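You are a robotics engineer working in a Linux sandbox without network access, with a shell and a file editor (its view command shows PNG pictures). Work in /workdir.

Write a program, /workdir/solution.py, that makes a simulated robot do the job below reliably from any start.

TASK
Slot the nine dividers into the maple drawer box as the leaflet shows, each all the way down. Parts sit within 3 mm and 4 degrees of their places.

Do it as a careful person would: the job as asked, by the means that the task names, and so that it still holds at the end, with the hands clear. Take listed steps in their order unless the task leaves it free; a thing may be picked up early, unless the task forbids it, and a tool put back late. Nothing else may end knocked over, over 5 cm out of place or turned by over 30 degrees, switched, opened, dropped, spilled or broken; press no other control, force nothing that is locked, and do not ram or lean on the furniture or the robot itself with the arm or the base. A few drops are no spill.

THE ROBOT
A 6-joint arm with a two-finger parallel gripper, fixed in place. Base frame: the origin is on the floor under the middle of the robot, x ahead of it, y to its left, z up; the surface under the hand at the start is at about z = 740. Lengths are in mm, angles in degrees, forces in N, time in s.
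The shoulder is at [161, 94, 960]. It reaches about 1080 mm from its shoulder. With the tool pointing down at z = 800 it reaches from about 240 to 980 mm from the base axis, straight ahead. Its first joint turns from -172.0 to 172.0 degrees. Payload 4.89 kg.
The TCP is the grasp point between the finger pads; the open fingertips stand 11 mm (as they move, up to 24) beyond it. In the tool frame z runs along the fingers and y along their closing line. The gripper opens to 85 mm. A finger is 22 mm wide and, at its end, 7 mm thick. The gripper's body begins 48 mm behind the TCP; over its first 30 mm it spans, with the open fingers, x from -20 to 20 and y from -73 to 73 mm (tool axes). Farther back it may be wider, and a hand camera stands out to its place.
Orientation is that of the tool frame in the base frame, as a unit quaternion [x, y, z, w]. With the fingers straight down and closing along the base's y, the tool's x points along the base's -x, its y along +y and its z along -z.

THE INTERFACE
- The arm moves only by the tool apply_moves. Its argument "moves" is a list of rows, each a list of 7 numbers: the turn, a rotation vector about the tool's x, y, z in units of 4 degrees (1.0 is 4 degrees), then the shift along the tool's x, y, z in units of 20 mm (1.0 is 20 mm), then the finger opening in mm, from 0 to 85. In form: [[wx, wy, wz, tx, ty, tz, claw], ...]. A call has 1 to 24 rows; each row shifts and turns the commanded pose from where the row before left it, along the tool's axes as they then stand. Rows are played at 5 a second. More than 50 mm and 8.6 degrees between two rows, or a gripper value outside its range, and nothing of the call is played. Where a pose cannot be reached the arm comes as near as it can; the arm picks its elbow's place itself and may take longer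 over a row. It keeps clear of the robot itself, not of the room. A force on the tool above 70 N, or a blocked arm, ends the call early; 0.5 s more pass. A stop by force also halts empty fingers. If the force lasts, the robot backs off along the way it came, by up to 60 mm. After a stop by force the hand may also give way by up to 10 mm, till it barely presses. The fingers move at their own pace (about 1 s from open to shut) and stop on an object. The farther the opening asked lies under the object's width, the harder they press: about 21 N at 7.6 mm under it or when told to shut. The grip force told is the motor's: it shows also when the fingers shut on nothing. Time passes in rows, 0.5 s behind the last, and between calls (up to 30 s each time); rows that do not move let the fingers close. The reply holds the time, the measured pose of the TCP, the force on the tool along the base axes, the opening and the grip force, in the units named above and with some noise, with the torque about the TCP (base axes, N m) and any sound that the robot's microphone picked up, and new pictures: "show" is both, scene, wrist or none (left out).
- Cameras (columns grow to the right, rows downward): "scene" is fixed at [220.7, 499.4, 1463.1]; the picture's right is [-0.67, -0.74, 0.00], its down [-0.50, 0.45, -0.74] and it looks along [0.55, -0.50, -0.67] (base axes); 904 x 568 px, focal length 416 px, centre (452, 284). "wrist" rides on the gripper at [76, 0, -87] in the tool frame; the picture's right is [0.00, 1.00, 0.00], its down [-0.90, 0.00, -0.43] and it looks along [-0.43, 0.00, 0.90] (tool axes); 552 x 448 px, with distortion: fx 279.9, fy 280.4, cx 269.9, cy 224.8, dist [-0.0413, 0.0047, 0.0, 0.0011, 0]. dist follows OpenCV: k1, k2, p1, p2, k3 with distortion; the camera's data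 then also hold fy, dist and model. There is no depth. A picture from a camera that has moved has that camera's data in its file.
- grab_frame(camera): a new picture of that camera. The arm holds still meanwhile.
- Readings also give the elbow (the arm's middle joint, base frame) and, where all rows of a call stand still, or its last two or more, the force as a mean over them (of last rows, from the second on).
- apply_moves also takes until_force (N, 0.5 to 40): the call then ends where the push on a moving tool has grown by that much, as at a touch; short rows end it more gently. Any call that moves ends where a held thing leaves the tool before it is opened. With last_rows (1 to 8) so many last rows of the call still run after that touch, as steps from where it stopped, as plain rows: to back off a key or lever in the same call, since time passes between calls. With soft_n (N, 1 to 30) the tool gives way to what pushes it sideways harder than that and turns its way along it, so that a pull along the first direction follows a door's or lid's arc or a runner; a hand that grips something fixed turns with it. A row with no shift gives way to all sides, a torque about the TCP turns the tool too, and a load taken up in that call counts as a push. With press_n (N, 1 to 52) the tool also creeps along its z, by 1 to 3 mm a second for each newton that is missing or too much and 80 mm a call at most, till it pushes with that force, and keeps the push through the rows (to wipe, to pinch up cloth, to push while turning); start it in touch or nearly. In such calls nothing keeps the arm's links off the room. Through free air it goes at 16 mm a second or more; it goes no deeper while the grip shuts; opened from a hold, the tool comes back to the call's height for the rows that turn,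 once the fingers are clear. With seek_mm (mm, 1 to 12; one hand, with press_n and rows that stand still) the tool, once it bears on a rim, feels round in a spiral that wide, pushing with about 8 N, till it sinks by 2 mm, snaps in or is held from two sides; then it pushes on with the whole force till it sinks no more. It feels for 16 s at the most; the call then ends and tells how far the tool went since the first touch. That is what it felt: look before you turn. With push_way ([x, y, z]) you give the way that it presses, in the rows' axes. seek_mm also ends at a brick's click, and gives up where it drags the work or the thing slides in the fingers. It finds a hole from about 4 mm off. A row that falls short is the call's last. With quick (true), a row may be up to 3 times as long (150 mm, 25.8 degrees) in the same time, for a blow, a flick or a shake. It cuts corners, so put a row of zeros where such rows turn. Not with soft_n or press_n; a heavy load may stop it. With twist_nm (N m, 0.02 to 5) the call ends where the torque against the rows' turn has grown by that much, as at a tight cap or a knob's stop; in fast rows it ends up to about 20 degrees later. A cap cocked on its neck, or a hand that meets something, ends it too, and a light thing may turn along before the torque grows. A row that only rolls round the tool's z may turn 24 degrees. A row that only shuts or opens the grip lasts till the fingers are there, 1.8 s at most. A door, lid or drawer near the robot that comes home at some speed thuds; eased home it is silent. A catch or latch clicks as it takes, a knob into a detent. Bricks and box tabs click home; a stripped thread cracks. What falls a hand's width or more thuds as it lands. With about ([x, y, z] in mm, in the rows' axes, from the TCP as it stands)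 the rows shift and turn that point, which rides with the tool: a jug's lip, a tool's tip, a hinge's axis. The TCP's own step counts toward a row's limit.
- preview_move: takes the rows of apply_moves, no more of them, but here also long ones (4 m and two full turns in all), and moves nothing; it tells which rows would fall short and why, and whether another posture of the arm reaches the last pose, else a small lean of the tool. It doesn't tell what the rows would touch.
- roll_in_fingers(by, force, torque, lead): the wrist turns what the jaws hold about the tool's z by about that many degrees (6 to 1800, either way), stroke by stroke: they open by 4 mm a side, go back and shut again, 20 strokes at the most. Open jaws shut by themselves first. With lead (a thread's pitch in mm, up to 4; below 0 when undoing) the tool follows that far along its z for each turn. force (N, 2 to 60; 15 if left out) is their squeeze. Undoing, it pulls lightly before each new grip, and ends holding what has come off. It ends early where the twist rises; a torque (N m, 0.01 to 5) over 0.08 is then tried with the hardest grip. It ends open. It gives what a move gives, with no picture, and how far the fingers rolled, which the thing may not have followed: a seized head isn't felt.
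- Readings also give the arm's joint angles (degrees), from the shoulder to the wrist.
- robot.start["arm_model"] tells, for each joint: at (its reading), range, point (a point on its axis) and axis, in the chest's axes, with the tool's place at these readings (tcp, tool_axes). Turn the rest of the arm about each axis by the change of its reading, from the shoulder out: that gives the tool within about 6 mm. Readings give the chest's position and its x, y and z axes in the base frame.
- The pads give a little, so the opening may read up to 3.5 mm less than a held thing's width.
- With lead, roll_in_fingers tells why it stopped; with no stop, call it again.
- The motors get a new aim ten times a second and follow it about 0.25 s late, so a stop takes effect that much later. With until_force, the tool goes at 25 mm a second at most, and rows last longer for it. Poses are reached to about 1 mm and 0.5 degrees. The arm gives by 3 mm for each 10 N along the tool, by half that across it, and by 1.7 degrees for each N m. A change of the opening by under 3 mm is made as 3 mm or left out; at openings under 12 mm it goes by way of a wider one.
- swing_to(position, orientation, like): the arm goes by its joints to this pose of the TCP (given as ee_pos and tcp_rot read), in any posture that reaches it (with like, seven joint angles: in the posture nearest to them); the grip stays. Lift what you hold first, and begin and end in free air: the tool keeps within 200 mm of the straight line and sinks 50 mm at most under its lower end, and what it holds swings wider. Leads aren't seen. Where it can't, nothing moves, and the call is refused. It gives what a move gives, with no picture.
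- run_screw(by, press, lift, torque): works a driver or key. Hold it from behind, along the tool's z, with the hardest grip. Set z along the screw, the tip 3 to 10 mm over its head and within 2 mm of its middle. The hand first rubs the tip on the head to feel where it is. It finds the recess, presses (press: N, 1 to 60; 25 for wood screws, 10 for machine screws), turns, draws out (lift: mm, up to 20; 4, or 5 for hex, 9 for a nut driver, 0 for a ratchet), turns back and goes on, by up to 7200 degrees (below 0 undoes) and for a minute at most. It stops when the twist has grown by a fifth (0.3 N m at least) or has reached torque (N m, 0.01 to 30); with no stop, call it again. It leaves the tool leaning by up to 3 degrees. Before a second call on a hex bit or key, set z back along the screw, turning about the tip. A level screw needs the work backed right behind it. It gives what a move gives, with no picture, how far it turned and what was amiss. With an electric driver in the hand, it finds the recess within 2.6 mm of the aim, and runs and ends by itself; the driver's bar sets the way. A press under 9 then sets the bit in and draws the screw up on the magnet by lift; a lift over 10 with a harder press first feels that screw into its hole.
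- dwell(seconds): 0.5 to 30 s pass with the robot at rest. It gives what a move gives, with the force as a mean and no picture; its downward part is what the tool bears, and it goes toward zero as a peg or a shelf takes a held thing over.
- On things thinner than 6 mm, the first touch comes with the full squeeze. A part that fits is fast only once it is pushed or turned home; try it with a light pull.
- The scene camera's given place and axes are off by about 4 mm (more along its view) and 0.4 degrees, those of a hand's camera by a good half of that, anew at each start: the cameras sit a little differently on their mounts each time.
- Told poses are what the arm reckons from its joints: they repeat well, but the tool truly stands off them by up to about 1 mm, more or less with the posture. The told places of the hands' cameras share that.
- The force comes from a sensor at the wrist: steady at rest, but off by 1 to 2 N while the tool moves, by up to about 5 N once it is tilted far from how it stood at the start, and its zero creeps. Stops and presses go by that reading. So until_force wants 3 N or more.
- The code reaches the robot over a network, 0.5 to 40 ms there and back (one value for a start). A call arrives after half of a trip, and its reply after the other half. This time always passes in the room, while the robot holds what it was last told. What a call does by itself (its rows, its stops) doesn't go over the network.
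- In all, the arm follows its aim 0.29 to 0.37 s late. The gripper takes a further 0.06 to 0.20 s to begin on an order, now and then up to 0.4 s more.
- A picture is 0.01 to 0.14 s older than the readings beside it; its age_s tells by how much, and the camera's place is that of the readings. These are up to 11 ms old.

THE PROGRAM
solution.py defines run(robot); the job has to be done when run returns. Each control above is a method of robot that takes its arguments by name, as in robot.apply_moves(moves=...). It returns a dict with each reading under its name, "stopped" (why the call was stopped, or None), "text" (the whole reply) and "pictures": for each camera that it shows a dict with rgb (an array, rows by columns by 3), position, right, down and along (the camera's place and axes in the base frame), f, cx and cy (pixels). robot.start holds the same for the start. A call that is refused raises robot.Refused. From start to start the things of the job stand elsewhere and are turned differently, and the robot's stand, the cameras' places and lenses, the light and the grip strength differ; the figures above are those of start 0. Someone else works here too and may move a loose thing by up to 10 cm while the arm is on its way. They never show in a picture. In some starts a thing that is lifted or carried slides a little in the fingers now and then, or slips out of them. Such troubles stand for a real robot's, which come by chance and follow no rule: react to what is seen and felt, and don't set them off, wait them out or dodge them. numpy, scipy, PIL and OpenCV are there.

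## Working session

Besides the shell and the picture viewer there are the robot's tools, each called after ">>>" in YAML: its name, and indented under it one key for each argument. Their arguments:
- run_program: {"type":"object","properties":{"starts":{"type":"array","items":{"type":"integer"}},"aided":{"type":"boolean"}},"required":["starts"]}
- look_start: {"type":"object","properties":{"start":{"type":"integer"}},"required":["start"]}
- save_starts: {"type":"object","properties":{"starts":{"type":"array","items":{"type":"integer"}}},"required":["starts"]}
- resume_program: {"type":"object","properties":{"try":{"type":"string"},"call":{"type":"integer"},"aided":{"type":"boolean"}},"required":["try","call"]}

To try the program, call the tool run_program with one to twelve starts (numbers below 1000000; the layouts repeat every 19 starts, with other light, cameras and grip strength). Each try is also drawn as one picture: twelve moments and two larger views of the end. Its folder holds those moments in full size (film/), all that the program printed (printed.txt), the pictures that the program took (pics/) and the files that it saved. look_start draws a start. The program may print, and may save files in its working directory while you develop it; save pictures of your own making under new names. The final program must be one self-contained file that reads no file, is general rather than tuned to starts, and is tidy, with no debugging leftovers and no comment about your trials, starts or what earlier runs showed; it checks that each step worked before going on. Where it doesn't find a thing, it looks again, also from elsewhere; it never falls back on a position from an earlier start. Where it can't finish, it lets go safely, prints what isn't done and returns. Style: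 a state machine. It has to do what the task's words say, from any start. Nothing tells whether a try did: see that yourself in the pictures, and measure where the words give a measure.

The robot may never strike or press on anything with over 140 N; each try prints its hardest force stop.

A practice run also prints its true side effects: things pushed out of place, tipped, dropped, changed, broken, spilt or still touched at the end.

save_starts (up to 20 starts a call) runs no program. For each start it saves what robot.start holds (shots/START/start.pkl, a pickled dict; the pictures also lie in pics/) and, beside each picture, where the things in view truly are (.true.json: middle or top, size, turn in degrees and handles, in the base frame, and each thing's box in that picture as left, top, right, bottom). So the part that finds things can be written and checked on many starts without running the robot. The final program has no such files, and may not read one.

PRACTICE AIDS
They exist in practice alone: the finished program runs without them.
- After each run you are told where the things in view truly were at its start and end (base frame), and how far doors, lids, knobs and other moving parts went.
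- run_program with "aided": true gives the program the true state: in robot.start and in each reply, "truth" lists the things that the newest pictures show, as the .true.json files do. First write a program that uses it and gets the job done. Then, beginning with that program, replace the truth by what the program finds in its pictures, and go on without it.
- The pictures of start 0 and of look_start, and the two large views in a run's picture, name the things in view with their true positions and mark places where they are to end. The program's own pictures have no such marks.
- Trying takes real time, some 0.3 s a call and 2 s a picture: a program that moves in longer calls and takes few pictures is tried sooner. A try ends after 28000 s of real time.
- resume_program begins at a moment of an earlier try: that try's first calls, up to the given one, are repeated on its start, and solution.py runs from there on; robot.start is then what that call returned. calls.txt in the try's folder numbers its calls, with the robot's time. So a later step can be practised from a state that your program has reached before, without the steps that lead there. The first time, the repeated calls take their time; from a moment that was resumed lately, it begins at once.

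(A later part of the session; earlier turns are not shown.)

```bash
cd /workdir; cat dev/parts/50_arm.py dev/parts/60_plan.py
```

```text
# ----------------------------------------------------------------------------------- moving

def wrapped(angle):
    return (angle + 180) % 360 - 180


def twist_of(start, end):
    """The shortest turn about the upright between two poses."""
    quaternion = Rotation.from_matrix((end @ inv(start))[:3, :3]).as_quat()
    return wrapped(np.degrees(2 * np.arctan2(quaternion[2], quaternion[3])))


def route(start, end, shares, twist, bend=0):
    """Poses at these shares of a way that turns by the twist and bends towards the robot."""
    lean = turn_of(pose(turn=-Z * twist) @ end @ inv(start))
    inward = -unit((start + end)[:3, 3] * (1, 1, 0))
    way = []
    for share in shares:
        step = pose(turn=Z * twist * share) @ pose(turn=lean * share) @ start
        step[:3, 3] = (start + (end - start) * share)[:3, 3] + inward * bend * np.sin(np.pi * share)
        way.append(step)
    return way


class Kinematics:
    """The arm's joints, from the model that the robot gives at its start."""

    STRETCH = 0.032      # reach left, in mm for each square degree that the elbow is bent
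    WRIST_HEIGHT = 170   # the wrist joints stay this far over the table

    def __init__(self, start):
        model = start["arm_model"]
        chest = pose(start["chest position"])
        chest[:3, :3] = np.transpose(start["chest axes"])
        used = norm(model["axis"], axis=1) > 0.5
        self.at, self.limits = np.array(model["at"])[used], np.array(model["range"])[used]
        self.points = carry(chest, model["point"])[used]
        self.axes = unit(np.array(model["axis"])[used] @ chest[:3, :3].T)
        x, _, z = np.array(model["tool_axes"])
        self.tool = chest @ frame(model["tcp"], x, z)

    def forward(self, angles):
        """The tool's pose, the joints' places, and how the tool moves with each joint."""
        moved, points, axes = np.eye(4), [], []
        for point, axis, angle in zip(self.points, self.axes, angles - self.at):
            points.append(carry(moved, point))
            axes.append(moved[:3, :3] @ axis)
            joint = pose(turn=axis * angle)
            joint[:3, 3] = point - joint[:3, :3] @ point
            moved = moved @ joint
        tool, points = moved @ self.tool, np.array(points)
        return tool, points, np.hstack([np.radians(np.cross(axes, tool[:3, 3] - points)), axes]).T

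    def solve(self, target):
        """The joint angles that come nearest to the pose, and the room that they leave.

        That room, in degrees or mm, is the least of what is left to a joint's end, to a
        straight elbow or wrist, and from the wrist down to the things on the table.
        """
        bearings = [np.arctan2(*(p[:3, 3] - self.points[0])[1::-1]) for p in (self.tool, target)]
        swing = np.degrees(bearings[1] - bearings[0])
        angles = self.at + (swing, 0, 0, 0, 0, swing - twist_of(self.tool, target))
        for _ in range(16):
            angles[2], angles[5] = max(angles[2], 4), wrapped(angles[5])
            tool, points, rates = self.forward(angles)
            miss = np.r_[target[:3, 3] - tool[:3, 3], turn_of(target @ inv(tool))]
            if np.abs(miss).max() < 0.3:
                return angles, min(*(angles - self.limits[:, 0]), *(self.limits[:, 1] - angles),
                                   self.STRETCH * angles[2] ** 2, 72 - abs(angles[4] - self.at[4]),
                                   points[3:5, 2].min() - TABLE_Z - self.WRIST_HEIGHT)
            step = np.linalg.solve(rates.T @ rates + 1e-4 * np.eye(6), rates.T @ miss)
            angles = angles + step * min(1, 30 / np.abs(step).max())
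        return angles, -np.inf


class Arm:
    """The robot, moved by poses.  Rows count from the commanded pose, which is kept as aim."""

    def __init__(self, robot):
        self.robot = robot
        self.kinematics = Kinematics(robot.start)
        self.opening = robot.start["grip_width"]
        self.mount = np.zeros(6)
        self.camera_readings = []
        self.note(robot.start)
        self.aim = self.pose

    def note(self, reply):
        self.reply = reply
        turn = Rotation.from_quat(reply["tcp_rot"]).as_rotvec(degrees=True)
        self.pose = pose(reply["ee_pos"], turn)
        self.width = reply["grip_width"]
        self.force = np.array(reply.get("mean force", reply["ft_force"])) #dev
        self.halted = bool(reply.get("stopped")) or "out of reach" in reply.get("text", "")
        picture = reply.get("pictures", {}).get("wrist")
        if picture:
            self.camera_readings.append(offset(self.pose, told_pose(picture)))

    @property
    def camera(self):
        """The hand camera's pose on the tool."""
        return nudged(nudged(np.eye(4), np.mean(self.camera_readings, 0)), self.mount)

    def room(self, target):
        return self.kinematics.solve(target)[1]

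    def courses(self, start, end):
        """Twists and bends of the ways from start to end that the joints can follow."""
        change = self.kinematics.solve(end)[0] - self.kinematics.solve(start)[0]
        twist = twist_of(start, end)
        twist += 360 * round((change[0] - change[5] - twist) / 360)
        for bend in (0, 60, 130):
            way = route(start, end, np.linspace(0.05, 0.95, 10), twist, bend)
            if all(self.room(tool) > 1 for tool in way):
                yield twist, bend

    def play(self, way, look=False, **guard):
        """Go through these poses, one a row; tells whether the arm got to the last."""
        for first in range(0, len(way), 24):
            poses = [self.aim, *way[first:first + 24]]
            steps = [offset(a, b) for a, b in zip(poses, poses[1:])]
            if look and first + 24 >= len(way):
                guard["show"] = "wrist"
            rows = [[*step[3:] / 4, *step[:3] / 20, self.opening] for step in steps]
            self.note(self.robot.apply_moves(moves=np.array(rows).tolist(), **guard))
            if self.halted:
                self.aim = self.pose
                return False
            self.aim = nudged(poses[-1], 0.2 * np.clip(offset(poses[-1], self.pose), -2, 2))
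        return True

    def go(self, target, course=None, pace=44.0, look=False, **guard):
        """Move to the pose, by at most pace mm a row; tells whether the arm got there."""
        course = course or (twist_of(self.aim, target), 0)
        sketch = route(self.aim, target, np.linspace(0, 1, 17), *course)
        steps = np.array([offset(a, b) for a, b in zip(sketch, sketch[1:])])
        shift, turn = norm(steps.reshape(16, 2, 3), axis=2).max(0)
        rows = 16 * max(shift / pace, turn / 7.5)
        ease = 0 if guard else 0.4
        shares = np.linspace(0, 1, int(rows * (1 + ease)) + 2)
        shares -= ease * np.sin(2 * np.pi * shares) / (2 * np.pi)
        return self.play(route(self.aim, target, [*shares[1:], 1, 1], *course), look, **guard)

    def travel(self, target, opening):
        """Go far with the empty hand and take a picture; tells whether the arm got there."""
        self.opening = opening
        course = next(self.courses(self.aim, target), None)
        return course is not None and self.go(target, course, look=True)

    def rest(self, opening=None, rows=3, look=False):
        """Stand still, while the fingers go to the opening."""
        self.opening = self.opening if opening is None else opening
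        return self.play([self.aim] * rows, look)

    def view(self):
        """What the hand camera shows now."""
        if self.halted or "wrist" not in self.reply.get("pictures", {}):
            self.rest(rows=2, look=True)
        view = View(self.reply["pictures"]["wrist"], self.width)
        view.pose = nudged(view.told, self.mount)
        return view

    def viewpoint(self, eye, target, side, keep_out):
        """A tool pose that shows the target from as near to the eye as the hand can get."""
        home = self.kinematics.points[0] * (1, 1, 0) + Z * eye[2] + unit(eye * (1, 1, 0)) * 520
        for share in np.linspace(0, 1, 16):
            place = eye + (home - eye) * share
            tool = frame(place, side, unit(target - place) + 0.1 * side)
            tool = tool @ pose(-self.camera[:3, 3])
            if self.room(tool) > 5 and Thing(hand_shape(0), tool).gap(keep_out) > 0:
                return tool
        return None


# --------------------------------------------------------------------------------- planning

SLIT = 16.0          # opening with which the fingers pass over a divider's faces
APPROACH = 42.0      # the hand comes to a grip from this far back along its fingers
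PULL = 28.0          # a fallen divider is drawn out by so much before it is lifted
SCOOP = 32.0         # slope of the fingers that scoop a divider off a ledge
OVERHANG = 23.0      # by so much a divider's top edge juts out when it is laid on the white front
LEVELS = (RIM + 22, FRONT[1][2] + 20, FRONT[1][2] + 50)     # carrying heights over the table
HAND_LEVEL = FRONT[1][2] + 18                               # the hand travels no lower
LEAST_ROOM = 9.0     # what a plan has to leave to the joints
RACK_HEIGHT = 22.0   # only a finger that feels its way goes lower
# where down may lie for a leaning tool
CONE = np.array([ray for ray in grid((-0.9, -0.9, 1), (0.9, 0.9, 1), 0.1) if norm(ray) < 1.3])
ROBOT = Thing(Shape([((-200, -200, 0), (230, 200, 400))]), pose(Z * TABLE_Z))
BACKSTAGE = Shape([((INSIDE[0] + 75, -450, 0), (700, 450, 300))])    # where the leaflet stands


class Purpose(enum.Enum):
    SEAT = enum.auto()       # into its grooves
    STAND = enum.auto()      # upright, to be taken again
    LAY = enum.auto()        # flat on the white front, where fingers get under it
    DISCARD = enum.auto()    # down, to be looked for anew


@dataclass(eq=False)
class Grip:
    """The tool's pose on a held divider, and how the fingers get there."""
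    cost: float
    pose: np.ndarray
    opening: float = SLIT
    span: float = THICK
    lift: float = 0.0            # a scooping hand rises by so much before it shuts
    entry: np.ndarray = None     # the tool's pose on the divider before that


@dataclass(eq=False)
class Transfer:
    """How a divider gets to a goal.  Its hold is the tool's pose on it, as last seen."""
    purpose: Purpose
    divider: Thing
    grip: Grip
    goal: np.ndarray
    level: float = LEVELS[0]

    def __post_init__(self):
        self.hold = self.grip.pose

    @property
    def pick(self):
        return self.divider.pose @ (self.grip.entry if self.grip.lift else self.grip.pose)

    def over(self, tool):
        """The tool's pose raised till the divider and the hand are at their carrying heights."""
        held, hand = self.divider.at(tool @ inv(self.hold)), Thing(hand_shape(self.grip.opening), tool)
        return raised(tool, TABLE_Z + max(self.level - held.lowest, HAND_LEVEL - hand.lowest))


@dataclass
class Nudge:
    """The shut fingertips come down at this pose, by the depth at most, and then shift."""
    tool: np.ndarray
    force: float
    depth: float
    shift: np.ndarray


def backstage(drawer):
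    return Thing(BACKSTAGE, frame(drawer[:3, 3], X, Z))


def seats(drawer, step):
    """The poses in which a divider fills the place that this step of the leaflet gives it."""
    kind, x, y, turn = LEAFLET[step]
    turns = (turn, turn + 180) if kind == "full" else (turn,)
    return [drawer.pose @ pose((x, y, FLOOR + HEIGHT / 2), Z * angle) for angle in turns]


def ledges(drawer, divider):
    """Poses on the white front for a flat divider, with its top edge jutting out."""
    (_, outer, _), (_, inner, top) = FRONT
    up = Z * np.sign(divider.pose[2, 1])
    return [drawer.pose @ frame((x, face + way * (OVERHANG - HEIGHT / 2), top + THICK / 2),
                                np.cross(up, way * Y), way * Y)
            for x in (-50, -110, 20) for way, face in ((-1, outer), (1, inner))]


def is_upright(divider):
    return divider.pose[2, 2] > np.cos(np.radians(10))


def is_clear(thing, obstacles, margin):
    return all(thing.gap(obstacle) > margin for obstacle in obstacles)


def places_along(kind, pitch, margin=18):
    reach = min(KINDS[kind][0] / 2 - margin, 90) // pitch * pitch
    return np.arange(-reach, reach + 1, pitch)


def sight(kind, tool, eye):
    """How badly the hand camera sees a divider that the tool holds: below 1 is good.

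    An end's face or a notch's root has to show from the eye, the camera's place on the tool,
    since that tells how the divider sits in the fingers.
    """
    length, notches, opens = KINDS[kind]
    marks, slant, leeway = (notches, 10, 3.5) if opens > 0 else ((-length / 2, length / 2), 20, 9)
    marks = np.array([(x, 0, HEIGHT / 2) for x in marks])
    rays = carry(tool, eye) - marks
    slants = np.degrees(np.arctan2(np.sign(tool[0, 0]) * rays[:, 0], rays[:, 2]))
    shown = np.abs(carry(inv(tool), marks)[:, 0] - 60) < 32
    return np.abs(slants[shown] - slant).min(initial=90) / leeway


def face_grips(kind, spots, leans, bites):
    """Grips on a divider's faces at these spots of its outline, each with its way inward."""
    grips = [Grip(abs(spot[0]) / 30 + abs(lean) / 3 + (10 - bite) / 2,
                  pose(spot + inward * bite, Y * lean)
                  @ frame((0, 0, 0), side * np.cross(inward, Y), inward))
             for (spot, inward), side, lean, bite in itertools.product(spots, (1, -1), leans, bites)]
    divider = Thing(BLANKS[KINDS[kind][0]], np.eye(4))
    return [grip for grip in grips if Thing(hand_shape(SLIT), grip.pose).gap(divider) > 3]


@functools.cache
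def top_grips(kind):
    """Firm grips that come over a divider's top edge."""
    _, notches, opens = KINDS[kind]
    spots = [(X * x + Z * HEIGHT / 2, -Z) for x in places_along(kind, 3)
             if opens < 0 or all(abs(x - notch) > 16 for notch in notches)]
    return face_grips(kind, spots, (0, -7, 7, -14, 14, -21, 21, -30, 30, -45, 45), (10, 5, 0))


@functools.cache
def outline_grips(kind):
    """Grips from all round a divider, also shallow ones; a long one would swing by its end."""
    end = KINDS[kind][0] / 2
    spots = [(X * x + out * HEIGHT / 2, -out) for x in places_along(kind, 10, 6) for out in (Z, -Z)]
    if not is_long(kind):
        spots += [(out * end + Z * z, -out) for z in (-20, 0, 20) for out in (X, -X)]
    return face_grips(kind, spots, (0, -15, 15, -30, 30, -45, 45), (10, 0, -9))


@functools.cache
def edge_grips(kind):
    """Grips across a divider's width, with the very tips of the fingers."""
    tip = pose(-Z * fingertip(HEIGHT))
    return [Grip(abs(x) / 15 + abs(lean) / 2 + (HEIGHT + 10 - opening) / 2 + 1.5 ** spare,
                 pose(X * x - up * (THICK / 2 - spare - abs(lean) / 8), Z * lean)
                 @ frame((0, 0, 0), side * X, -up) @ tip, opening, HEIGHT)
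            for x, up, side, lean, opening, spare in itertools.product(
                places_along(kind, 10, 6), (Y, -Y), (1, -1), (0, -8, 8, -16, 16, -30, 30),
                (HEIGHT + 10, HEIGHT + 6), (-3, 0, 2))]


def scoop_grips(divider):
    """Grips whose lower finger slopes in under the top edge of a divider that lies flat."""
    up, opening, depth = Y * np.sign(divider.pose[2, 1]), 30.0, OVERHANG + 1
    slope = np.radians(SCOOP)
    normal, ahead = up * np.cos(slope) - Z * np.sin(slope), -Z * np.cos(slope) - up * np.sin(slope)
    support = OVERHANG + FRONT[1][1] - FRONT[0][1]
    lift = (support * np.sin(slope) + 3.5 - (opening - THICK) / 2) / np.cos(slope)
    grips = []
    for x, side in itertools.product(places_along(divider.kind, 10), (1, -1)):
        edge = X * x + Z * HEIGHT / 2
        place = edge - up * THICK / 2 + normal * (opening / 2 - 2.5)
        entry = frame(place + ahead * (depth - fingertip(opening)), side * X, ahead)
        held = frame(edge - Z * (depth - fingertip(THICK)), side * X, -Z)
        grips.append(Grip(abs(x) / 15, held, opening, THICK, lift, entry))
    return grips


class Planner:
    """Chooses grips and ways for one divider that the arm reaches and that touch nothing."""

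    def __init__(self, arm, table, drawer, others, stands, mishaps):
        self.arm, self.table, self.drawer, self.others = arm, table, drawer, others
        self.stands, self.mishaps = stands, mishaps
        self.obstacles = [drawer, *others, backstage(drawer.pose), ROBOT]

    def has_room(self, tool, opening, margin=1.5, floor=0):
        hand = Thing(hand_shape(opening), tool)
        return hand.lowest > self.drawer.pose[2, 3] + floor and is_clear(hand, self.obstacles, margin)

    def mishaps_at(self, tool):
        return sum(norm(tool[:3, 3] - spot) < 20 for spot in self.mishaps)

    def ways_out(self, divider):
        """Ways along which the divider may come free, the clearest first."""
        def merit(way):
            drawn = [divider.at(pose(way * far) @ divider.pose) for far in (6, 15, PULL)]
            gaps = [thing.gap(other) for thing in drawn for other in (self.drawer, *self.others)]
            return min(*gaps, 0) + way[2]

        axes = [axis * np.sign(axis[2]) for axis in divider.pose[:3, :3].T]
        return sorted([Z, *(axis for axis in axes if 0.3 < axis[2] < 0.99)], key=merit)[::-1]

    def is_open(self, transfer, tool, way=Z):
        """Whether the hand can come to this pose, and the divider be taken that way from there."""
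        grip, back = transfer.grip, tool @ pose(-Z * APPROACH)
        drawn = [pose(shift) @ tool
                 for shift in (way * 8, way * PULL, way * PULL + Z * 22, way * PULL + Z * 47)]
        hands = tool, (tool + back) / 2, *drawn[1:]
        return (all(self.has_room(hand, grip.opening) for hand in hands)
                and self.has_room(back, grip.opening, floor=RACK_HEIGHT)
                and min(self.arm.room(tool), self.arm.room(back) + 6) > LEAST_ROOM
                and all(is_clear(transfer.divider.at(hand @ inv(transfer.hold)), self.others, -2.5)
                        for hand in drawn[1 if grip.lift else 0:]))

    def course(self, transfer, start, end, margin=14):
        """A twist and bend with which the divider is carried between these poses, or None."""
        for course in self.arm.courses(start, end):
            if all(is_clear(transfer.divider.at(tool @ inv(transfer.hold)), self.obstacles, margin)
                   and self.has_room(tool, transfer.grip.opening, margin - 8)
                   for tool in route(start, end, np.linspace(0, 1, 16), *course)):
                return course
        return None

    def options(self, purpose, divider, grips, goals):
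        """Transfers in which the tool points down enough, with their costs, the cheapest first."""
        options = []
        for grip in grips:
            pick = Transfer(purpose, divider, grip, divider.pose).pick
            if pick[2, 2] < -0.45:
                low = TABLE_Z + RACK_HEIGHT - Thing(hand_shape(grip.opening), pick).lowest
                cost = grip.cost + max(0, low) / 8 + 6 * self.mishaps_at(pick) + pick[0, 0] / 2
                for rank, goal in enumerate(goals(grip)):
                    place = goal @ grip.pose
                    if place[2, 2] < -0.45:
                        options.append((cost + rank / 4 + place[0, 0],
                                        Transfer(purpose, divider, grip, goal)))
        return sorted(options, key=lambda option: option[0])

    def best(self, purpose, divider, grips, goals):
        """The cheapest transfer with one of the grips to one of the goals for that grip, or None."""
        least, chosen, pickable = np.inf, None, {}
        way = self.ways_out(divider)[0]
        for cost, transfer in self.options(purpose, divider, grips, goals):
            if cost >= least:
                break
            ends = transfer.pick, transfer.goal @ transfer.hold
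            if transfer.grip not in pickable:
                pickable[transfer.grip] = self.is_open(transfer, ends[0], way)
            if not (pickable[transfer.grip] and self.is_open(transfer, ends[1])):
                continue
            for level in LEVELS:
                transfer.level = level
                start, end = map(transfer.over, ends)
                room = min(self.arm.room(tool) for tool in (start, end, *ends))
                total = cost + max(0, 20 - room) / 3
                if room < LEAST_ROOM or total >= least:
                    break
                if self.course(transfer, start, end):
                    least, chosen = total, transfer
                    break
        return chosen

    def seating(self, divider, step):
        """The transfer of an upright divider into its grooves, with the grip in plain view."""
        eye, grips, goals = self.arm.camera[:3, 3], [], seats(self.drawer, step)
        for grip in top_grips(divider.kind):
            blur = sight(divider.kind, grip.pose, eye)
            if blur < 1.6:
                grips.append(Grip(grip.cost + 3 * blur * max(blur, 1), grip.pose))
        return self.best(Purpose.SEAT, divider, grips, lambda _: goals)

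    def bare_spots(self, divider):
        """A few poses on the table that have room all round for the divider to lie."""
        spots = self.table.spots(2 * divider.shape.high[0], 60)
        spots = (spot for spot in spots if is_clear(divider.at(spot), self.obstacles, 60))
        return list(itertools.islice(spots, 3))

    def vacancies(self, divider):
        """Poses in which the divider can stand: in a rack where its like stood, or on its own."""
        slots = [frame(stand.pose[:3, 3], stand.pose[:3, 0], Z) for stand in self.stands
                 if KINDS[stand.kind][0] == KINDS[divider.kind][0]]
        poses = [slot for slot in slots if is_clear(divider.at(slot), self.others, 12)]
        poses = sorted(poses, key=lambda slot: norm(slot[:3, 3]))[:2]
        poses += [raised(spot, HEIGHT / 2) for spot in self.bare_spots(divider)[:2]]
        return [place @ pose(turn=Z * turn) for place in poses for turn in (0, 180)]

    def dumps(self, divider, grip, spots):
        """Poses on these spots in which the grip holds the divider as flat as it can."""
        downs = unit(CONE @ grip.pose[:3, :3].T)
        heights = np.abs(downs) @ divider.shape.high
        resting = raised(inv(frame((0, 0, 0), X, -downs[heights.argmin()])), heights.min())
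        return [spot @ pose(turn=Z * turn) @ resting for spot in spots for turn in (0, 180)]

    def righting(self, divider, step):
        """The next transfer by which a divider comes to stand where it can be taken for seating."""
        vacancies, kind = self.vacancies(divider), divider.kind
        stands = [goal for goal in vacancies if self.seating(divider.at(goal), step)] or vacancies

        def scooping(flat):
            return self.best(Purpose.STAND, flat, scoop_grips(flat), lambda _: stands)

        transfer = self.best(Purpose.STAND, divider, outline_grips(kind), lambda _: stands)
        if abs(divider.pose[2, 1]) > 0.45:
            transfer = transfer or scooping(divider)
        if abs(divider.pose[2, 1]) > 0.45 and not transfer:
            lays = [ledge for ledge in ledges(self.drawer, divider) if scooping(divider.at(ledge))]
            transfer = self.best(Purpose.LAY, divider, edge_grips(kind), lambda _: lays)
        rim = [self.drawer.pose @ pose((-45, y, RIM)) for y in (0, -90, 90)]
        spots = rim if is_long(kind) else self.bare_spots(divider)
        return transfer or self.best(Purpose.DISCARD, divider, outline_grips(kind),
                                     lambda grip: self.dumps(divider, grip, spots))

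    def nudge(self, spots, force, depth, shift):
        """A nudge at the first of these spots where the hand has room for it, or None."""
        for spot, turn in itertools.product(spots, (180, 90, -90, 0, 135, -135)):
            tool = pose(spot + Z * fingertip(0), Z * turn) @ frame((0, 0, 0), X, -Z)
            hands = [pose(step) @ tool for step in (Z * 80, Z * 0, Z * (3 - depth), shift)]
            if self.mishaps_at(tool) < 2 and all(
                    self.has_room(hand, 0, 0) and self.arm.room(hand) > 3 for hand in hands):
                return Nudge(tool, force, depth, shift)
        return None

    def pressing(self, divider, steps):
        """The nudge that presses home a divider which sticks in its grooves, if it does."""
        for seat in itertools.chain(*(seats(self.drawer, step) for step in steps)):
            misses = corner_misses(divider, seat)
            if misses[:, :2].max() < 5 and misses[:, 2].max() < HEIGHT and is_upright(divider):
                end = divider.shape.high[0] * np.sign(divider.pose[2, 0])
                shares = (0.5, 0.3, 0.1, 0.7) if np.ptp(misses[:, 2]) > 3 else (0, 0.2, -0.2, 0.4)
                for spot in face_points(divider, end * np.array(shares), HEIGHT / 2):
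                    depth = spot[2] - (seat[2, 3] + HEIGHT / 2) + 4
                    if nudge := self.nudge([spot], 15, depth, Z * 0):
                        return nudge
        return None

    def dragging(self, divider):
        """The nudge that steepens a divider which lies as a ramp, or draws a flat one into the open."""
        def helps(shift):
            way = [divider.at(pose(shift * share) @ divider.pose) for share in (0.3, 0.6, 0.85, 1)]
            beyond = way[-1].pose[:3, 3] + np.outer(np.arange(40, 300, 10), unit(shift))
            return (self.table.margin(beyond).max() > 20
                    and all(is_clear(moved, self.obstacles, -2.5) for moved in way)
                    and any(self.is_open(transfer, transfer.pick) for _, transfer in self.options(
                        Purpose.LAY, way[2], edge_grips(divider.kind), lambda _: [divider.pose])))

        along, normal = (axis * np.sign(axis[2]) for axis in divider.pose[:3, :2].T)
        spots = face_points(divider, np.array([0, -12, 12, 0, 0]), np.array([0, 0, 0, -14, 14]))
        shifts = filter(helps, (pose(turn=Z * turn)[:3, 0] * far
                                for far in (25, 45, 70) for turn in range(0, 360, 45)))
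        if along[2] > 0.4:
            shifts = [22 * unit(along * (1, 1, 0))]
        nudges = (self.nudge(spots + normal * THICK / 2, 4, 4, shift) for shift in shifts)
        return next(filter(None, nudges), None) if normal[2] > 0.5 else None
```

```bash
cd /workdir; cat dev/parts/70_job.py
```

```text
# ---------------------------------------------------------------------------------- the job

# places of the hand camera round a point: the eye, the point looked at, and the camera's side
OVERHEAD = (((-80, 0, 370), (-30, 0), -X),)
ROUND = (
    ((-60, -230, 370), (-30, -300), -X), ((-40, -400, 370), (20, -400), -X),
    ((-90, -560, 330), (-40, -330), -X), ((-230, -380, 370), (-150, -350), -X),
    ((-220, -130, 370), (-190, -100), -X), ((-350, 0, 330), (-130, 0), -X),
    ((-220, 130, 370), (-190, 100), -X), ((-230, 380, 370), (-150, 350), -X),
    ((-90, 560, 330), (-40, 330), -X), ((-40, 370, 370), (20, 370), -X),
    ((-60, 200, 370), (-30, 280), -X), ((-20, 150, 330), (-20, 60), Y),
    ((-20, -150, 330), (-20, -60), -Y),
)
CLOSE = (
    ((-10, -150, 260), (0, 0), -Y), ((-170, -30, 250), (0, 0), -X),
    ((-20, 0, 280), (10, 0), -X), ((-10, 150, 260), (0, 0), Y),
)
INSPECTION = (
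    ((-20, -230, 280), (-20, -60), -Y), ((-200, -100, 270), (-20, -80), -X),
    ((-200, 100, 270), (-20, 80), -X), ((-20, 230, 280), (-20, 60), Y),
)
OUTSKIRTS = ((150, -400), (-150, -600), (-280, 0), (0, 0), (-150, 600), (150, 400))

HOVER = RIM - FLOOR + 4          # height over its seat at which a divider is lined up
ENTERED = RIM - FLOOR - 10       # height at which its ends are in their grooves
RETRIES = ((1, 0), (-1, 0), (0.5, 1), (0.5, -1), (2, 0), (-2, 0))     # along and across, after a snag
SAG = 30                         # a divider that slid may hang this much lower
PATIENCE = 16                    # visits to one state before another divider has to be seated


class State(enum.Enum):
    LOOK_ROUND = enum.auto()
    SURVEY = enum.auto()
    LOOK_CLOSER = enum.auto()
    PLAN = enum.auto()
    NUDGE = enum.auto()
    LOCATE = enum.auto()
    GRASP = enum.auto()
    PULL_FREE = enum.auto()
    CARRY = enum.auto()
    ALIGN = enum.auto()
    INSERT = enum.auto()
    TAKE_BACK = enum.auto()
    SET_DOWN = enum.auto()
    RELEASE = enum.auto()
    INSPECT = enum.auto()
    GIVE_UP = enum.auto()
    DONE = enum.auto()


class Job:
    """The state machine: each state is a method that acts, checks, and names the next state."""

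    def __init__(self, robot):
        self.robot = robot
        self.arm = Arm(robot)
        self.table = self.drawer = None
        self.views = []              # of the latest look round
        self.doubts = None           # places that need a closer look
        self.loose = []
        self.seated = {}             # by the leaflet's steps
        self.stands = []             # the dividers as they first stood in their racks
        self.mishaps = []            # places at which a grasp failed
        self.dead_ends = 0
        self.planner = self.transfer = self.push = self.taken = None
        self.slack = np.eye(4)
        self.snags = []
        self.visits = collections.Counter()

    def advance(self, state):
        self.visits[state, len(self.seated)] += 1
        trace("==", state.name, len(self.seated), self.arm.reply["time_s"]) #dev
        if self.visits[state, len(self.seated)] > PATIENCE:
            state = State.GIVE_UP
        try:
            return getattr(self, state.name.lower())()
        except self.robot.Refused as refusal:
            print("The robot refused a move:", refusal)
            self.arm.aim = self.arm.pose
            return State.DONE if state is State.GIVE_UP else State.TAKE_BACK

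    # -- helpers

    @property
    def holding(self):
        return (self.taken is not None and self.arm.opening == 0
                and self.transfer.grip.span / 2 < self.arm.width < self.transfer.grip.span + 4)

    def besides(self, divider):
        """All known dividers but this one."""
        return [other for other in (*self.seated.values(), *self.loose) if other is not divider]

    def open_steps(self, kind=None):
        return [step for step, (name, *_) in enumerate(LEAFLET)
                if step not in self.seated and kind in (None, name)]

    def aloft(self, tool):
        """The tool's pose, raised if need be till the hand is above the things on the table."""
        ceiling = max([TABLE_Z + HAND_LEVEL, *(divider.highest + 12 for divider in self.loose)])
        return raised(tool, max(0, ceiling - Thing(hand_shape(self.arm.opening), tool).lowest))

    def rise(self):
        if norm(self.aloft(self.arm.aim) - self.arm.aim) > 4:
            self.arm.go(self.aloft(self.arm.aim))

    def let_go(self, look=False):
        """Open the fingers, draw them off the divider and rise."""
        self.arm.rest(self.transfer.grip.opening)
        self.taken = None
        self.arm.go(self.arm.aim @ pose(-Z * APPROACH), pace=20)
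        self.arm.go(self.aloft(self.arm.aim), look=look)

    def leave(self):
        """Let go of a divider that cannot be taken by this grip, and look anew."""
        self.mishaps.append(self.transfer.pick[:3, 3])
        self.let_go()
        return State.LOOK_ROUND

    def look(self, middle, stations, drawer):
        """Views of the hand camera from these places round a point on the table."""
        self.rise()
        views = []
        for eye, target, side in stations:
            tool = self.arm.viewpoint(middle + eye, middle + (*target, 0), side, backstage(drawer))
            if tool is not None and self.arm.travel(tool, 0):
                views.append(self.arm.view())
        return views

    def drawer_guesses(self):
        if self.drawer:
            yield self.drawer.pose
        scene = View(self.robot.grab_frame(camera="scene")["pictures"]["scene"])
        yield from guess_drawer([scene, self.arm.view()])

    def see_hold(self, view):
        """Note how the divider sits in the fingers now; gives it, or None if it is not seen there."""
        transfer = self.transfer
        tool = view.pose @ inv(self.arm.camera)
        held, score = see_held(transfer.divider.at(tool @ inv(transfer.hold)), view, tool)
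        trace("held", offset(tool @ inv(transfer.hold), held.pose), score, self.arm.width, truth_of(self.arm.reply, held)) #dev
        if not self.holding or score < 0.55:
            return None
        transfer.hold = inv(held.pose) @ tool
        return held

    def bear(self, tool, course=None):
        """Carry the divider to this pose of the tool; tells whether it got there, still held."""
        arrived = self.arm.go(tool, course, look=self.transfer.purpose is Purpose.SEAT)
        trace("borne", arrived, self.arm.pose[:3, 3], self.arm.width, str(self.arm.reply["stopped"])[:60], [l for l in self.arm.reply["text"].split("\n") if "heard" in l or "out of reach" in l]) #dev
        if not (self.holding and arrived): print("LOST", len(self.seated), self.transfer.purpose.name, self.arm.reply["time_s"], (self.arm.pose[:3, 3] - self.drawer.pose[:3, 3]).round(), str(self.arm.reply["stopped"])[:30], self.arm.width) #dev
        return arrived and self.holding

    def lift(self):
        """Raise the divider to its carrying height: higher if it slid, or to see it better."""
        arm, transfer = self.arm, self.transfer
        tool = transfer.over(arm.aim)
        for _ in range(4):
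            if not self.bear(tool):
                break
            if transfer.purpose is Purpose.SEAT and not self.see_hold(arm.view()):
                tool = raised(arm.aim, 20)
            elif (transfer.over(arm.aim) - arm.aim)[2, 3] > 3:
                tool = transfer.over(arm.aim)
            else:
                return True
        return False

    def see_drawer(self, view, held):
        """Note by how much the arm's reckoning is off the drawer here; tells whether it is seen."""
        first, others = view.pose, [*self.besides(held), held]
        register(view, self.drawer, others)
        self.slack = first @ inv(view.pose)
        trace("drawer", offset(first, view.pose), support(self.drawer, [view], others)) #dev
        return support(self.drawer, [view], others) > 0.6

    def tool_for(self, height):
        """The tool's pose that holds the divider this high over its seat, shifted after a snag."""
        along, across = 0, 0
        if self.snags:
            along, across = RETRIES[(len(self.snags) - 1) % len(RETRIES)]
            along *= -self.snags[0]
        return self.slack @ self.transfer.goal @ pose((along, across, height)) @ self.transfer.hold

    # -- states

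    def look_round(self):
        """Find the drawer, look at the table from all round it, and calibrate the hand camera."""
        for guess in self.drawer_guesses():
            views = self.look(guess[:3, 3], OVERHEAD, guess)
            drawer = views and find_drawer(views)
            if drawer:
                self.views = views + self.look(drawer.pose[:3, 3], ROUND, drawer.pose)
                self.drawer, self.arm.mount = calibrate(drawer, self.views, self.arm.mount)
                trace("drawer", offset(np.eye(4), self.drawer.pose), self.arm.mount, len(self.views)) #dev
                self.doubts = None
                return State.SURVEY
        return State.LOOK_ROUND

    def survey(self):
        """Tell from the views which dividers are seated, and where the others are."""
        self.loose = []
        self.seated = {step: divider.at(seats(self.drawer, step)[0])
                       for step, divider in self.seated.items()}
        self.seated = {step: divider for step, divider in self.seated.items()
                       if see_seated(divider, self.views, [self.drawer, *self.besides(divider)])}
        for step in self.open_steps()[:1]:      # a cross divider may have slid into its seat
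            kind, others = LEAFLET[step][0], [self.drawer, *self.seated.values()]
            divider = Thing(SHAPES[kind], seats(self.drawer, step)[0], kind)
            if not is_long(kind) and see_seated(divider, self.views, others):
                self.seated[step] = divider
        found, lumps = find_dividers(self.views, self.drawer, list(self.seated.values()))
        for d in found: trace("  ", d.kind, offset(self.drawer.pose, d.pose), found[d], truth_of(self.arm.reply, d)) #dev
        trace("lumps", [(len(l), (l.mean(0) - self.drawer.pose[:3, 3]).round()) for l in lumps]) #dev
        for divider in found:
            for step in self.open_steps(divider.kind):
                if any(corner_misses(divider, seat).max() < 3 for seat in seats(self.drawer, step)):
                    self.seated[step] = divider.at(seats(self.drawer, step)[0])
                    break
            else:
                self.loose.append(divider)
        self.table = Table(self.views, self.drawer, self.loose)
        self.stands = self.stands or [divider.at(divider.pose) for divider in self.loose
                                      if is_upright(divider) and divider.gap(self.drawer) > 10]
        if self.doubts is not None:
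            return State.PLAN
        self.doubts = [divider.pose[:3, 3] for divider in self.loose
                       if found[divider] < 0.8 or not is_upright(divider)]
        if len(self.seated) + len(self.loose) < len(LEAFLET):
            self.doubts += [lump.mean(0) for lump in lumps[:3]]
            if self.dead_ends or not lumps:
                self.doubts += [self.drawer.pose[:3, 3] + (x, y, 0) for x, y in OUTSKIRTS]
        return State.LOOK_CLOSER if self.doubts else State.PLAN

    def look_closer(self):
        """Add close views of what has fallen, is not clear, or may hide a missing divider."""
        for x, y, _ in self.doubts:
            self.views += self.look(np.array([x, y, TABLE_Z]), CLOSE, self.drawer.pose)
        return State.SURVEY

    def plan(self):
        """Choose a transfer: out of the drawer with what fell in, else on with the next step."""
        steps = self.open_steps()
        if not steps:
            return State.INSPECT
        kind = LEAFLET[steps[0]][0]

        def urgency(divider):
            inside = (np.abs(offset(self.drawer.pose, divider.pose)[:2]) < INSIDE).all()
            return inside, divider.kind == kind, is_upright(divider), norm(divider.pose[:2, 3])

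        for divider in sorted(self.loose, key=urgency, reverse=True):
            inside, wanted, upright, _ = urgency(divider)
            own_steps = self.open_steps(divider.kind) or steps
            planner = self.planner = Planner(self.arm, self.table, self.drawer, self.besides(divider),
                                             self.stands, self.mishaps)
            self.push = planner.pressing(divider, own_steps)
            self.transfer = not self.push and wanted and upright and planner.seating(divider, steps[0])
            if not (self.push or self.transfer) and (inside or wanted or not upright):
                self.transfer = planner.righting(divider, own_steps[0])
                self.push = not self.transfer and planner.dragging(divider)
            if self.push:
                print("NUDGE", len(self.seated), divider.kind, offset(self.drawer.pose, divider.pose).round(), self.push.force, self.push.shift.round()) #dev
                return State.NUDGE
            if self.transfer:
                trace("plan", self.transfer.purpose.name, divider.kind, "from", offset(self.drawer.pose, divider.pose), "hold", offset(np.eye(4), self.transfer.hold), "to", offset(self.drawer.pose, self.transfer.goal), self.transfer.level, self.transfer.grip.lift) #dev
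                if self.transfer.purpose is not Purpose.SEAT: print(self.transfer.purpose.name, len(self.seated), divider.kind, offset(self.drawer.pose, divider.pose).round(), "scoop" * bool(self.transfer.grip.lift)) #dev
                return State.LOCATE
        self.dead_ends += 1
        return State.LOOK_ROUND if self.dead_ends < 3 else State.GIVE_UP

    def nudge(self):
        """Bear on a divider with the shut fingertips, to press it home or to drag it."""
        arm, push = self.arm, self.push
        self.mishaps.append(push.tool[:3, 3])
        self.rise()
        if arm.travel(raised(self.aloft(push.tool), 20), 0) and arm.go(raised(push.tool, 20)):
            touched = not arm.go(raised(push.tool, -push.depth), until_force=push.force)
            trace("nudge", touched, offset(push.tool, arm.pose), arm.force) #dev
            if touched and push.shift.any():
                arm.go(pose(push.shift) @ arm.aim, pace=3.5, press_n=push.force)
                arm.aim = arm.pose
                trace("dragged", (arm.pose - push.tool)[:3, 3], arm.force, arm.reply["stopped"]) #dev
        return State.LOOK_ROUND

    def locate(self):
        """Look at the divider from over its grip, to see that it is still there."""
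        transfer = self.transfer
        self.rise()
        tool = self.aloft(transfer.over(transfer.pick @ pose(-Z * APPROACH)))
        others = [self.drawer, *self.besides(transfer.divider)]
        seen = (self.arm.travel(tool, transfer.grip.opening)
                and relocate(transfer.divider, self.arm.view(), others))
        if not seen:
            print("NOT THERE", len(self.seated)) #dev
            self.mishaps.append(transfer.pick[:3, 3])
            return State.LOOK_ROUND
        transfer.divider.pose = seen.pose
        return State.GRASP

    def grasp(self):
        """Feel the way to the grip and shut the fingers."""
        arm, transfer = self.arm, self.transfer
        if arm.go(transfer.pick @ pose(-Z * APPROACH)):
            arm.go(transfer.pick, until_force=6)
        trace("at pick", offset(transfer.pick, arm.pose), arm.force, str(arm.reply["stopped"])[:40]) #dev
        if norm(offset(transfer.pick, arm.pose)) < 3:
            if transfer.grip.lift:
                arm.go(raised(transfer.pick, transfer.grip.lift / 3), pace=5)
                arm.rest(0)
                trace("pinch", arm.width, arm.force) #dev
                arm.go(raised(transfer.pick, transfer.grip.lift), pace=5)
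            else:
                transfer.hold = inv(transfer.divider.pose) @ arm.pose
                arm.rest(0, rows=4)
            self.taken = arm.pose, transfer.hold
            trace("grasp", arm.width, arm.force) #dev
            if self.holding:
                self.loose.remove(transfer.divider)
                self.dead_ends = 0
                in_rack = is_upright(transfer.divider) and transfer.divider.gap(self.drawer) > 10
                return State.CARRY if in_rack else State.PULL_FREE
        print("NO GRASP", len(self.seated), arm.width, offset(transfer.pick, arm.pose).round(1)) #dev
        return self.leave()

    def pull_free(self):
        """Draw a fallen divider gently out of where it lies, by whichever way it comes."""
        arm, transfer, start = self.arm, self.transfer, self.arm.aim
        for way in self.planner.ways_out(transfer.divider):
            drawn = pose(way * PULL) @ start
            lifted = raised(drawn, max(0, (transfer.over(drawn) - drawn)[2, 3]))
            if arm.go(drawn, until_force=6) and arm.go(lifted, until_force=6):
                return State.CARRY
            print("CAUGHT", len(self.seated), way.round(1), (arm.pose - start)[:3, 3].round(), arm.width, arm.force) #dev
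            arm.go(start, until_force=12)
            if not self.holding:
                break
        return self.leave()

    def carry(self):
        """Lift the divider and take it over its goal."""
        arm, transfer = self.arm, self.transfer
        if not self.lift():
            return State.TAKE_BACK
        end = transfer.over(transfer.goal @ transfer.hold)
        course = self.planner.course(transfer, arm.aim, end, margin=6)
        if not (course and self.bear(end, course)):
            return State.TAKE_BACK
        return State.ALIGN if transfer.purpose is Purpose.SEAT else State.SET_DOWN

    def align(self):
        """Line the divider up just over its grooves."""
        arm = self.arm
        for _ in range(5):
            view = arm.view()
            held = self.see_hold(view)
            if not (held and self.see_drawer(view, held) and arm.room(self.tool_for(HOVER)) > 1
                    and self.planner.has_room(self.tool_for(0), SLIT, -2)):
                return State.TAKE_BACK
            misses = corner_misses(held, self.tool_for(HOVER) @ inv(self.transfer.hold))
            trace("misses", misses.ravel()) #dev
            lined_up = misses[:, :2].max() < 1.8 and misses[:, 2].max() < 2.5
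            if not arm.go(self.tool_for(HOVER), pace=15, look=not lined_up):
                return State.TAKE_BACK
            if lined_up:
                break
        return State.INSERT

    def insert(self):
        """Lower the divider into its grooves and on to the floor; a snag stops the tool early."""
        arm, transfer = self.arm, self.transfer
        if arm.go(self.tool_for(ENTERED), pace=5, until_force=4):
            arm.go(self.tool_for(-3), pace=5, until_force=8)
        height = (arm.pose - self.tool_for(0))[2, 3]
        trace("in", height, arm.force, str(arm.reply["stopped"])[:40]) #dev
        if not self.holding:
            return State.TAKE_BACK
        if height < 2:
            return State.RELEASE
        print("SNAG", len(self.seated), height.round(1)) #dev
        before, lower_end = transfer.hold, max(0, 2 * height - (RIM - FLOOR))
        held = (self.bear(raised(arm.aim, HOVER + 6 - min(lower_end, height)))
                and self.see_hold(arm.view()))
        self.snags.append(1 if turn_of(before @ inv(transfer.hold))[1] < 0 else -1)
        return State.ALIGN if held and len(self.snags) % 4 else State.TAKE_BACK

    def take_back(self):
        """Bring a divider that is still held back over its old place; it may hang low or be caught."""
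        arm, transfer = self.arm, self.transfer
        arm.rest()
        if not self.taken or arm.width < THICK / 2:
            self.taken = None
            return State.LOOK_ROUND
        print("TAKE BACK", len(self.seated)) #dev
        tool, hold = self.taken
        start, end = (raised(transfer.over(hand), SAG) for hand in (arm.aim, tool))
        if not (arm.go(start, until_force=6)
                and arm.go(end, next(arm.courses(start, end), None), until_force=6)):
            print("CAUGHT on the way back", (arm.pose - start)[:3, 3].round(), arm.force) #dev
            return self.leave()
        transfer.purpose, transfer.goal, transfer.hold = Purpose.DISCARD, tool @ inv(hold), hold
        return State.SET_DOWN

    def set_down(self):
        """Lower the divider till it bears; where that comes too soon, try a little to the side."""
        arm, transfer = self.arm, self.transfer
        beyond, force = (8, 8) if transfer.grip.span == THICK else (1, 4)
        aside, heights = unit(np.cross(Z, transfer.goal[:3, 0])), {}

        def lower(shift):
            tool = pose(aside * shift) @ transfer.goal @ transfer.hold
            if heights and arm.go(raised(arm.aim, 15), until_force=8):
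                arm.go(raised(tool, (arm.aim - tool)[2, 3]), until_force=8)
            arm.go(raised(tool, -beyond), until_force=force)
            heights[shift] = (arm.pose - tool)[2, 3]
            trace("down", heights[shift], arm.force, str(arm.reply["stopped"])[:40]) #dev
            return heights[shift] < 6

        if not (any(map(lower, (0, 1, -1, 2, -2))) and self.holding):
            transfer.purpose = Purpose.DISCARD
            if self.holding:
                lower(min(heights, key=lambda shift: heights[shift] + abs(shift)))
        return State.RELEASE

    def release(self):
        """Let go; of a seated divider, see from above that it stayed in its seat."""
        transfer = self.transfer
        self.let_go(look=transfer.purpose is Purpose.SEAT)
        divider = transfer.divider.at(transfer.goal)
        if transfer.purpose is Purpose.DISCARD:
            return State.LOOK_ROUND
        if transfer.purpose is not Purpose.SEAT:
            self.loose.append(divider)
            return State.PLAN
        view, others = self.arm.view(), self.besides(divider)
        self.seated[self.open_steps()[0]] = divider
        self.snags = []
        register(view, self.drawer, [divider, *others])
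        seen = fit(divider, [view], (1, 1, 1, 0.5, 0.3, 0.3), [self.drawer, *others])
        trace("released", offset(divider.pose, seen.pose), np.array(matches(seen, view, [self.drawer, *others]))) #dev
        return State.PLAN if matches(seen, view, [self.drawer, *others])[0] > 0.4 else State.LOOK_ROUND

    def inspect(self):
        """Look at the work from all sides; a divider that stands high is seated anew."""
        views = self.look(self.drawer.pose[:3, 3], INSPECTION, self.drawer.pose)
        for view in views:
            register(view, self.drawer, self.besides(None))
        for step, divider in reversed(self.seated.items()):
            seen = see_seated(divider, views, [self.drawer, *self.besides(divider)])
            if not seen:
                return State.LOOK_ROUND
            if corner_misses(seen, divider.pose)[:, 2].max() > 2.5:
                del self.seated[step]
                self.loose.append(seen)
                return State.PLAN
        print("All nine dividers are seated.")
        return State.DONE

    def give_up(self):
        """Let go safely and tell what is left to do."""
        if self.take_back() is State.SET_DOWN:
            self.set_down()
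            self.let_go()
        self.rise()
        left = [LEAFLET[step][0] for step in self.open_steps()]
        print("Not done:", f"not seated are {', '.join(left)}." if left else "the last check failed.")
        return State.DONE


def run(robot):
    job, state = Job(robot), State.LOOK_ROUND
    while state is not State.DONE:
        state = job.advance(state)
```

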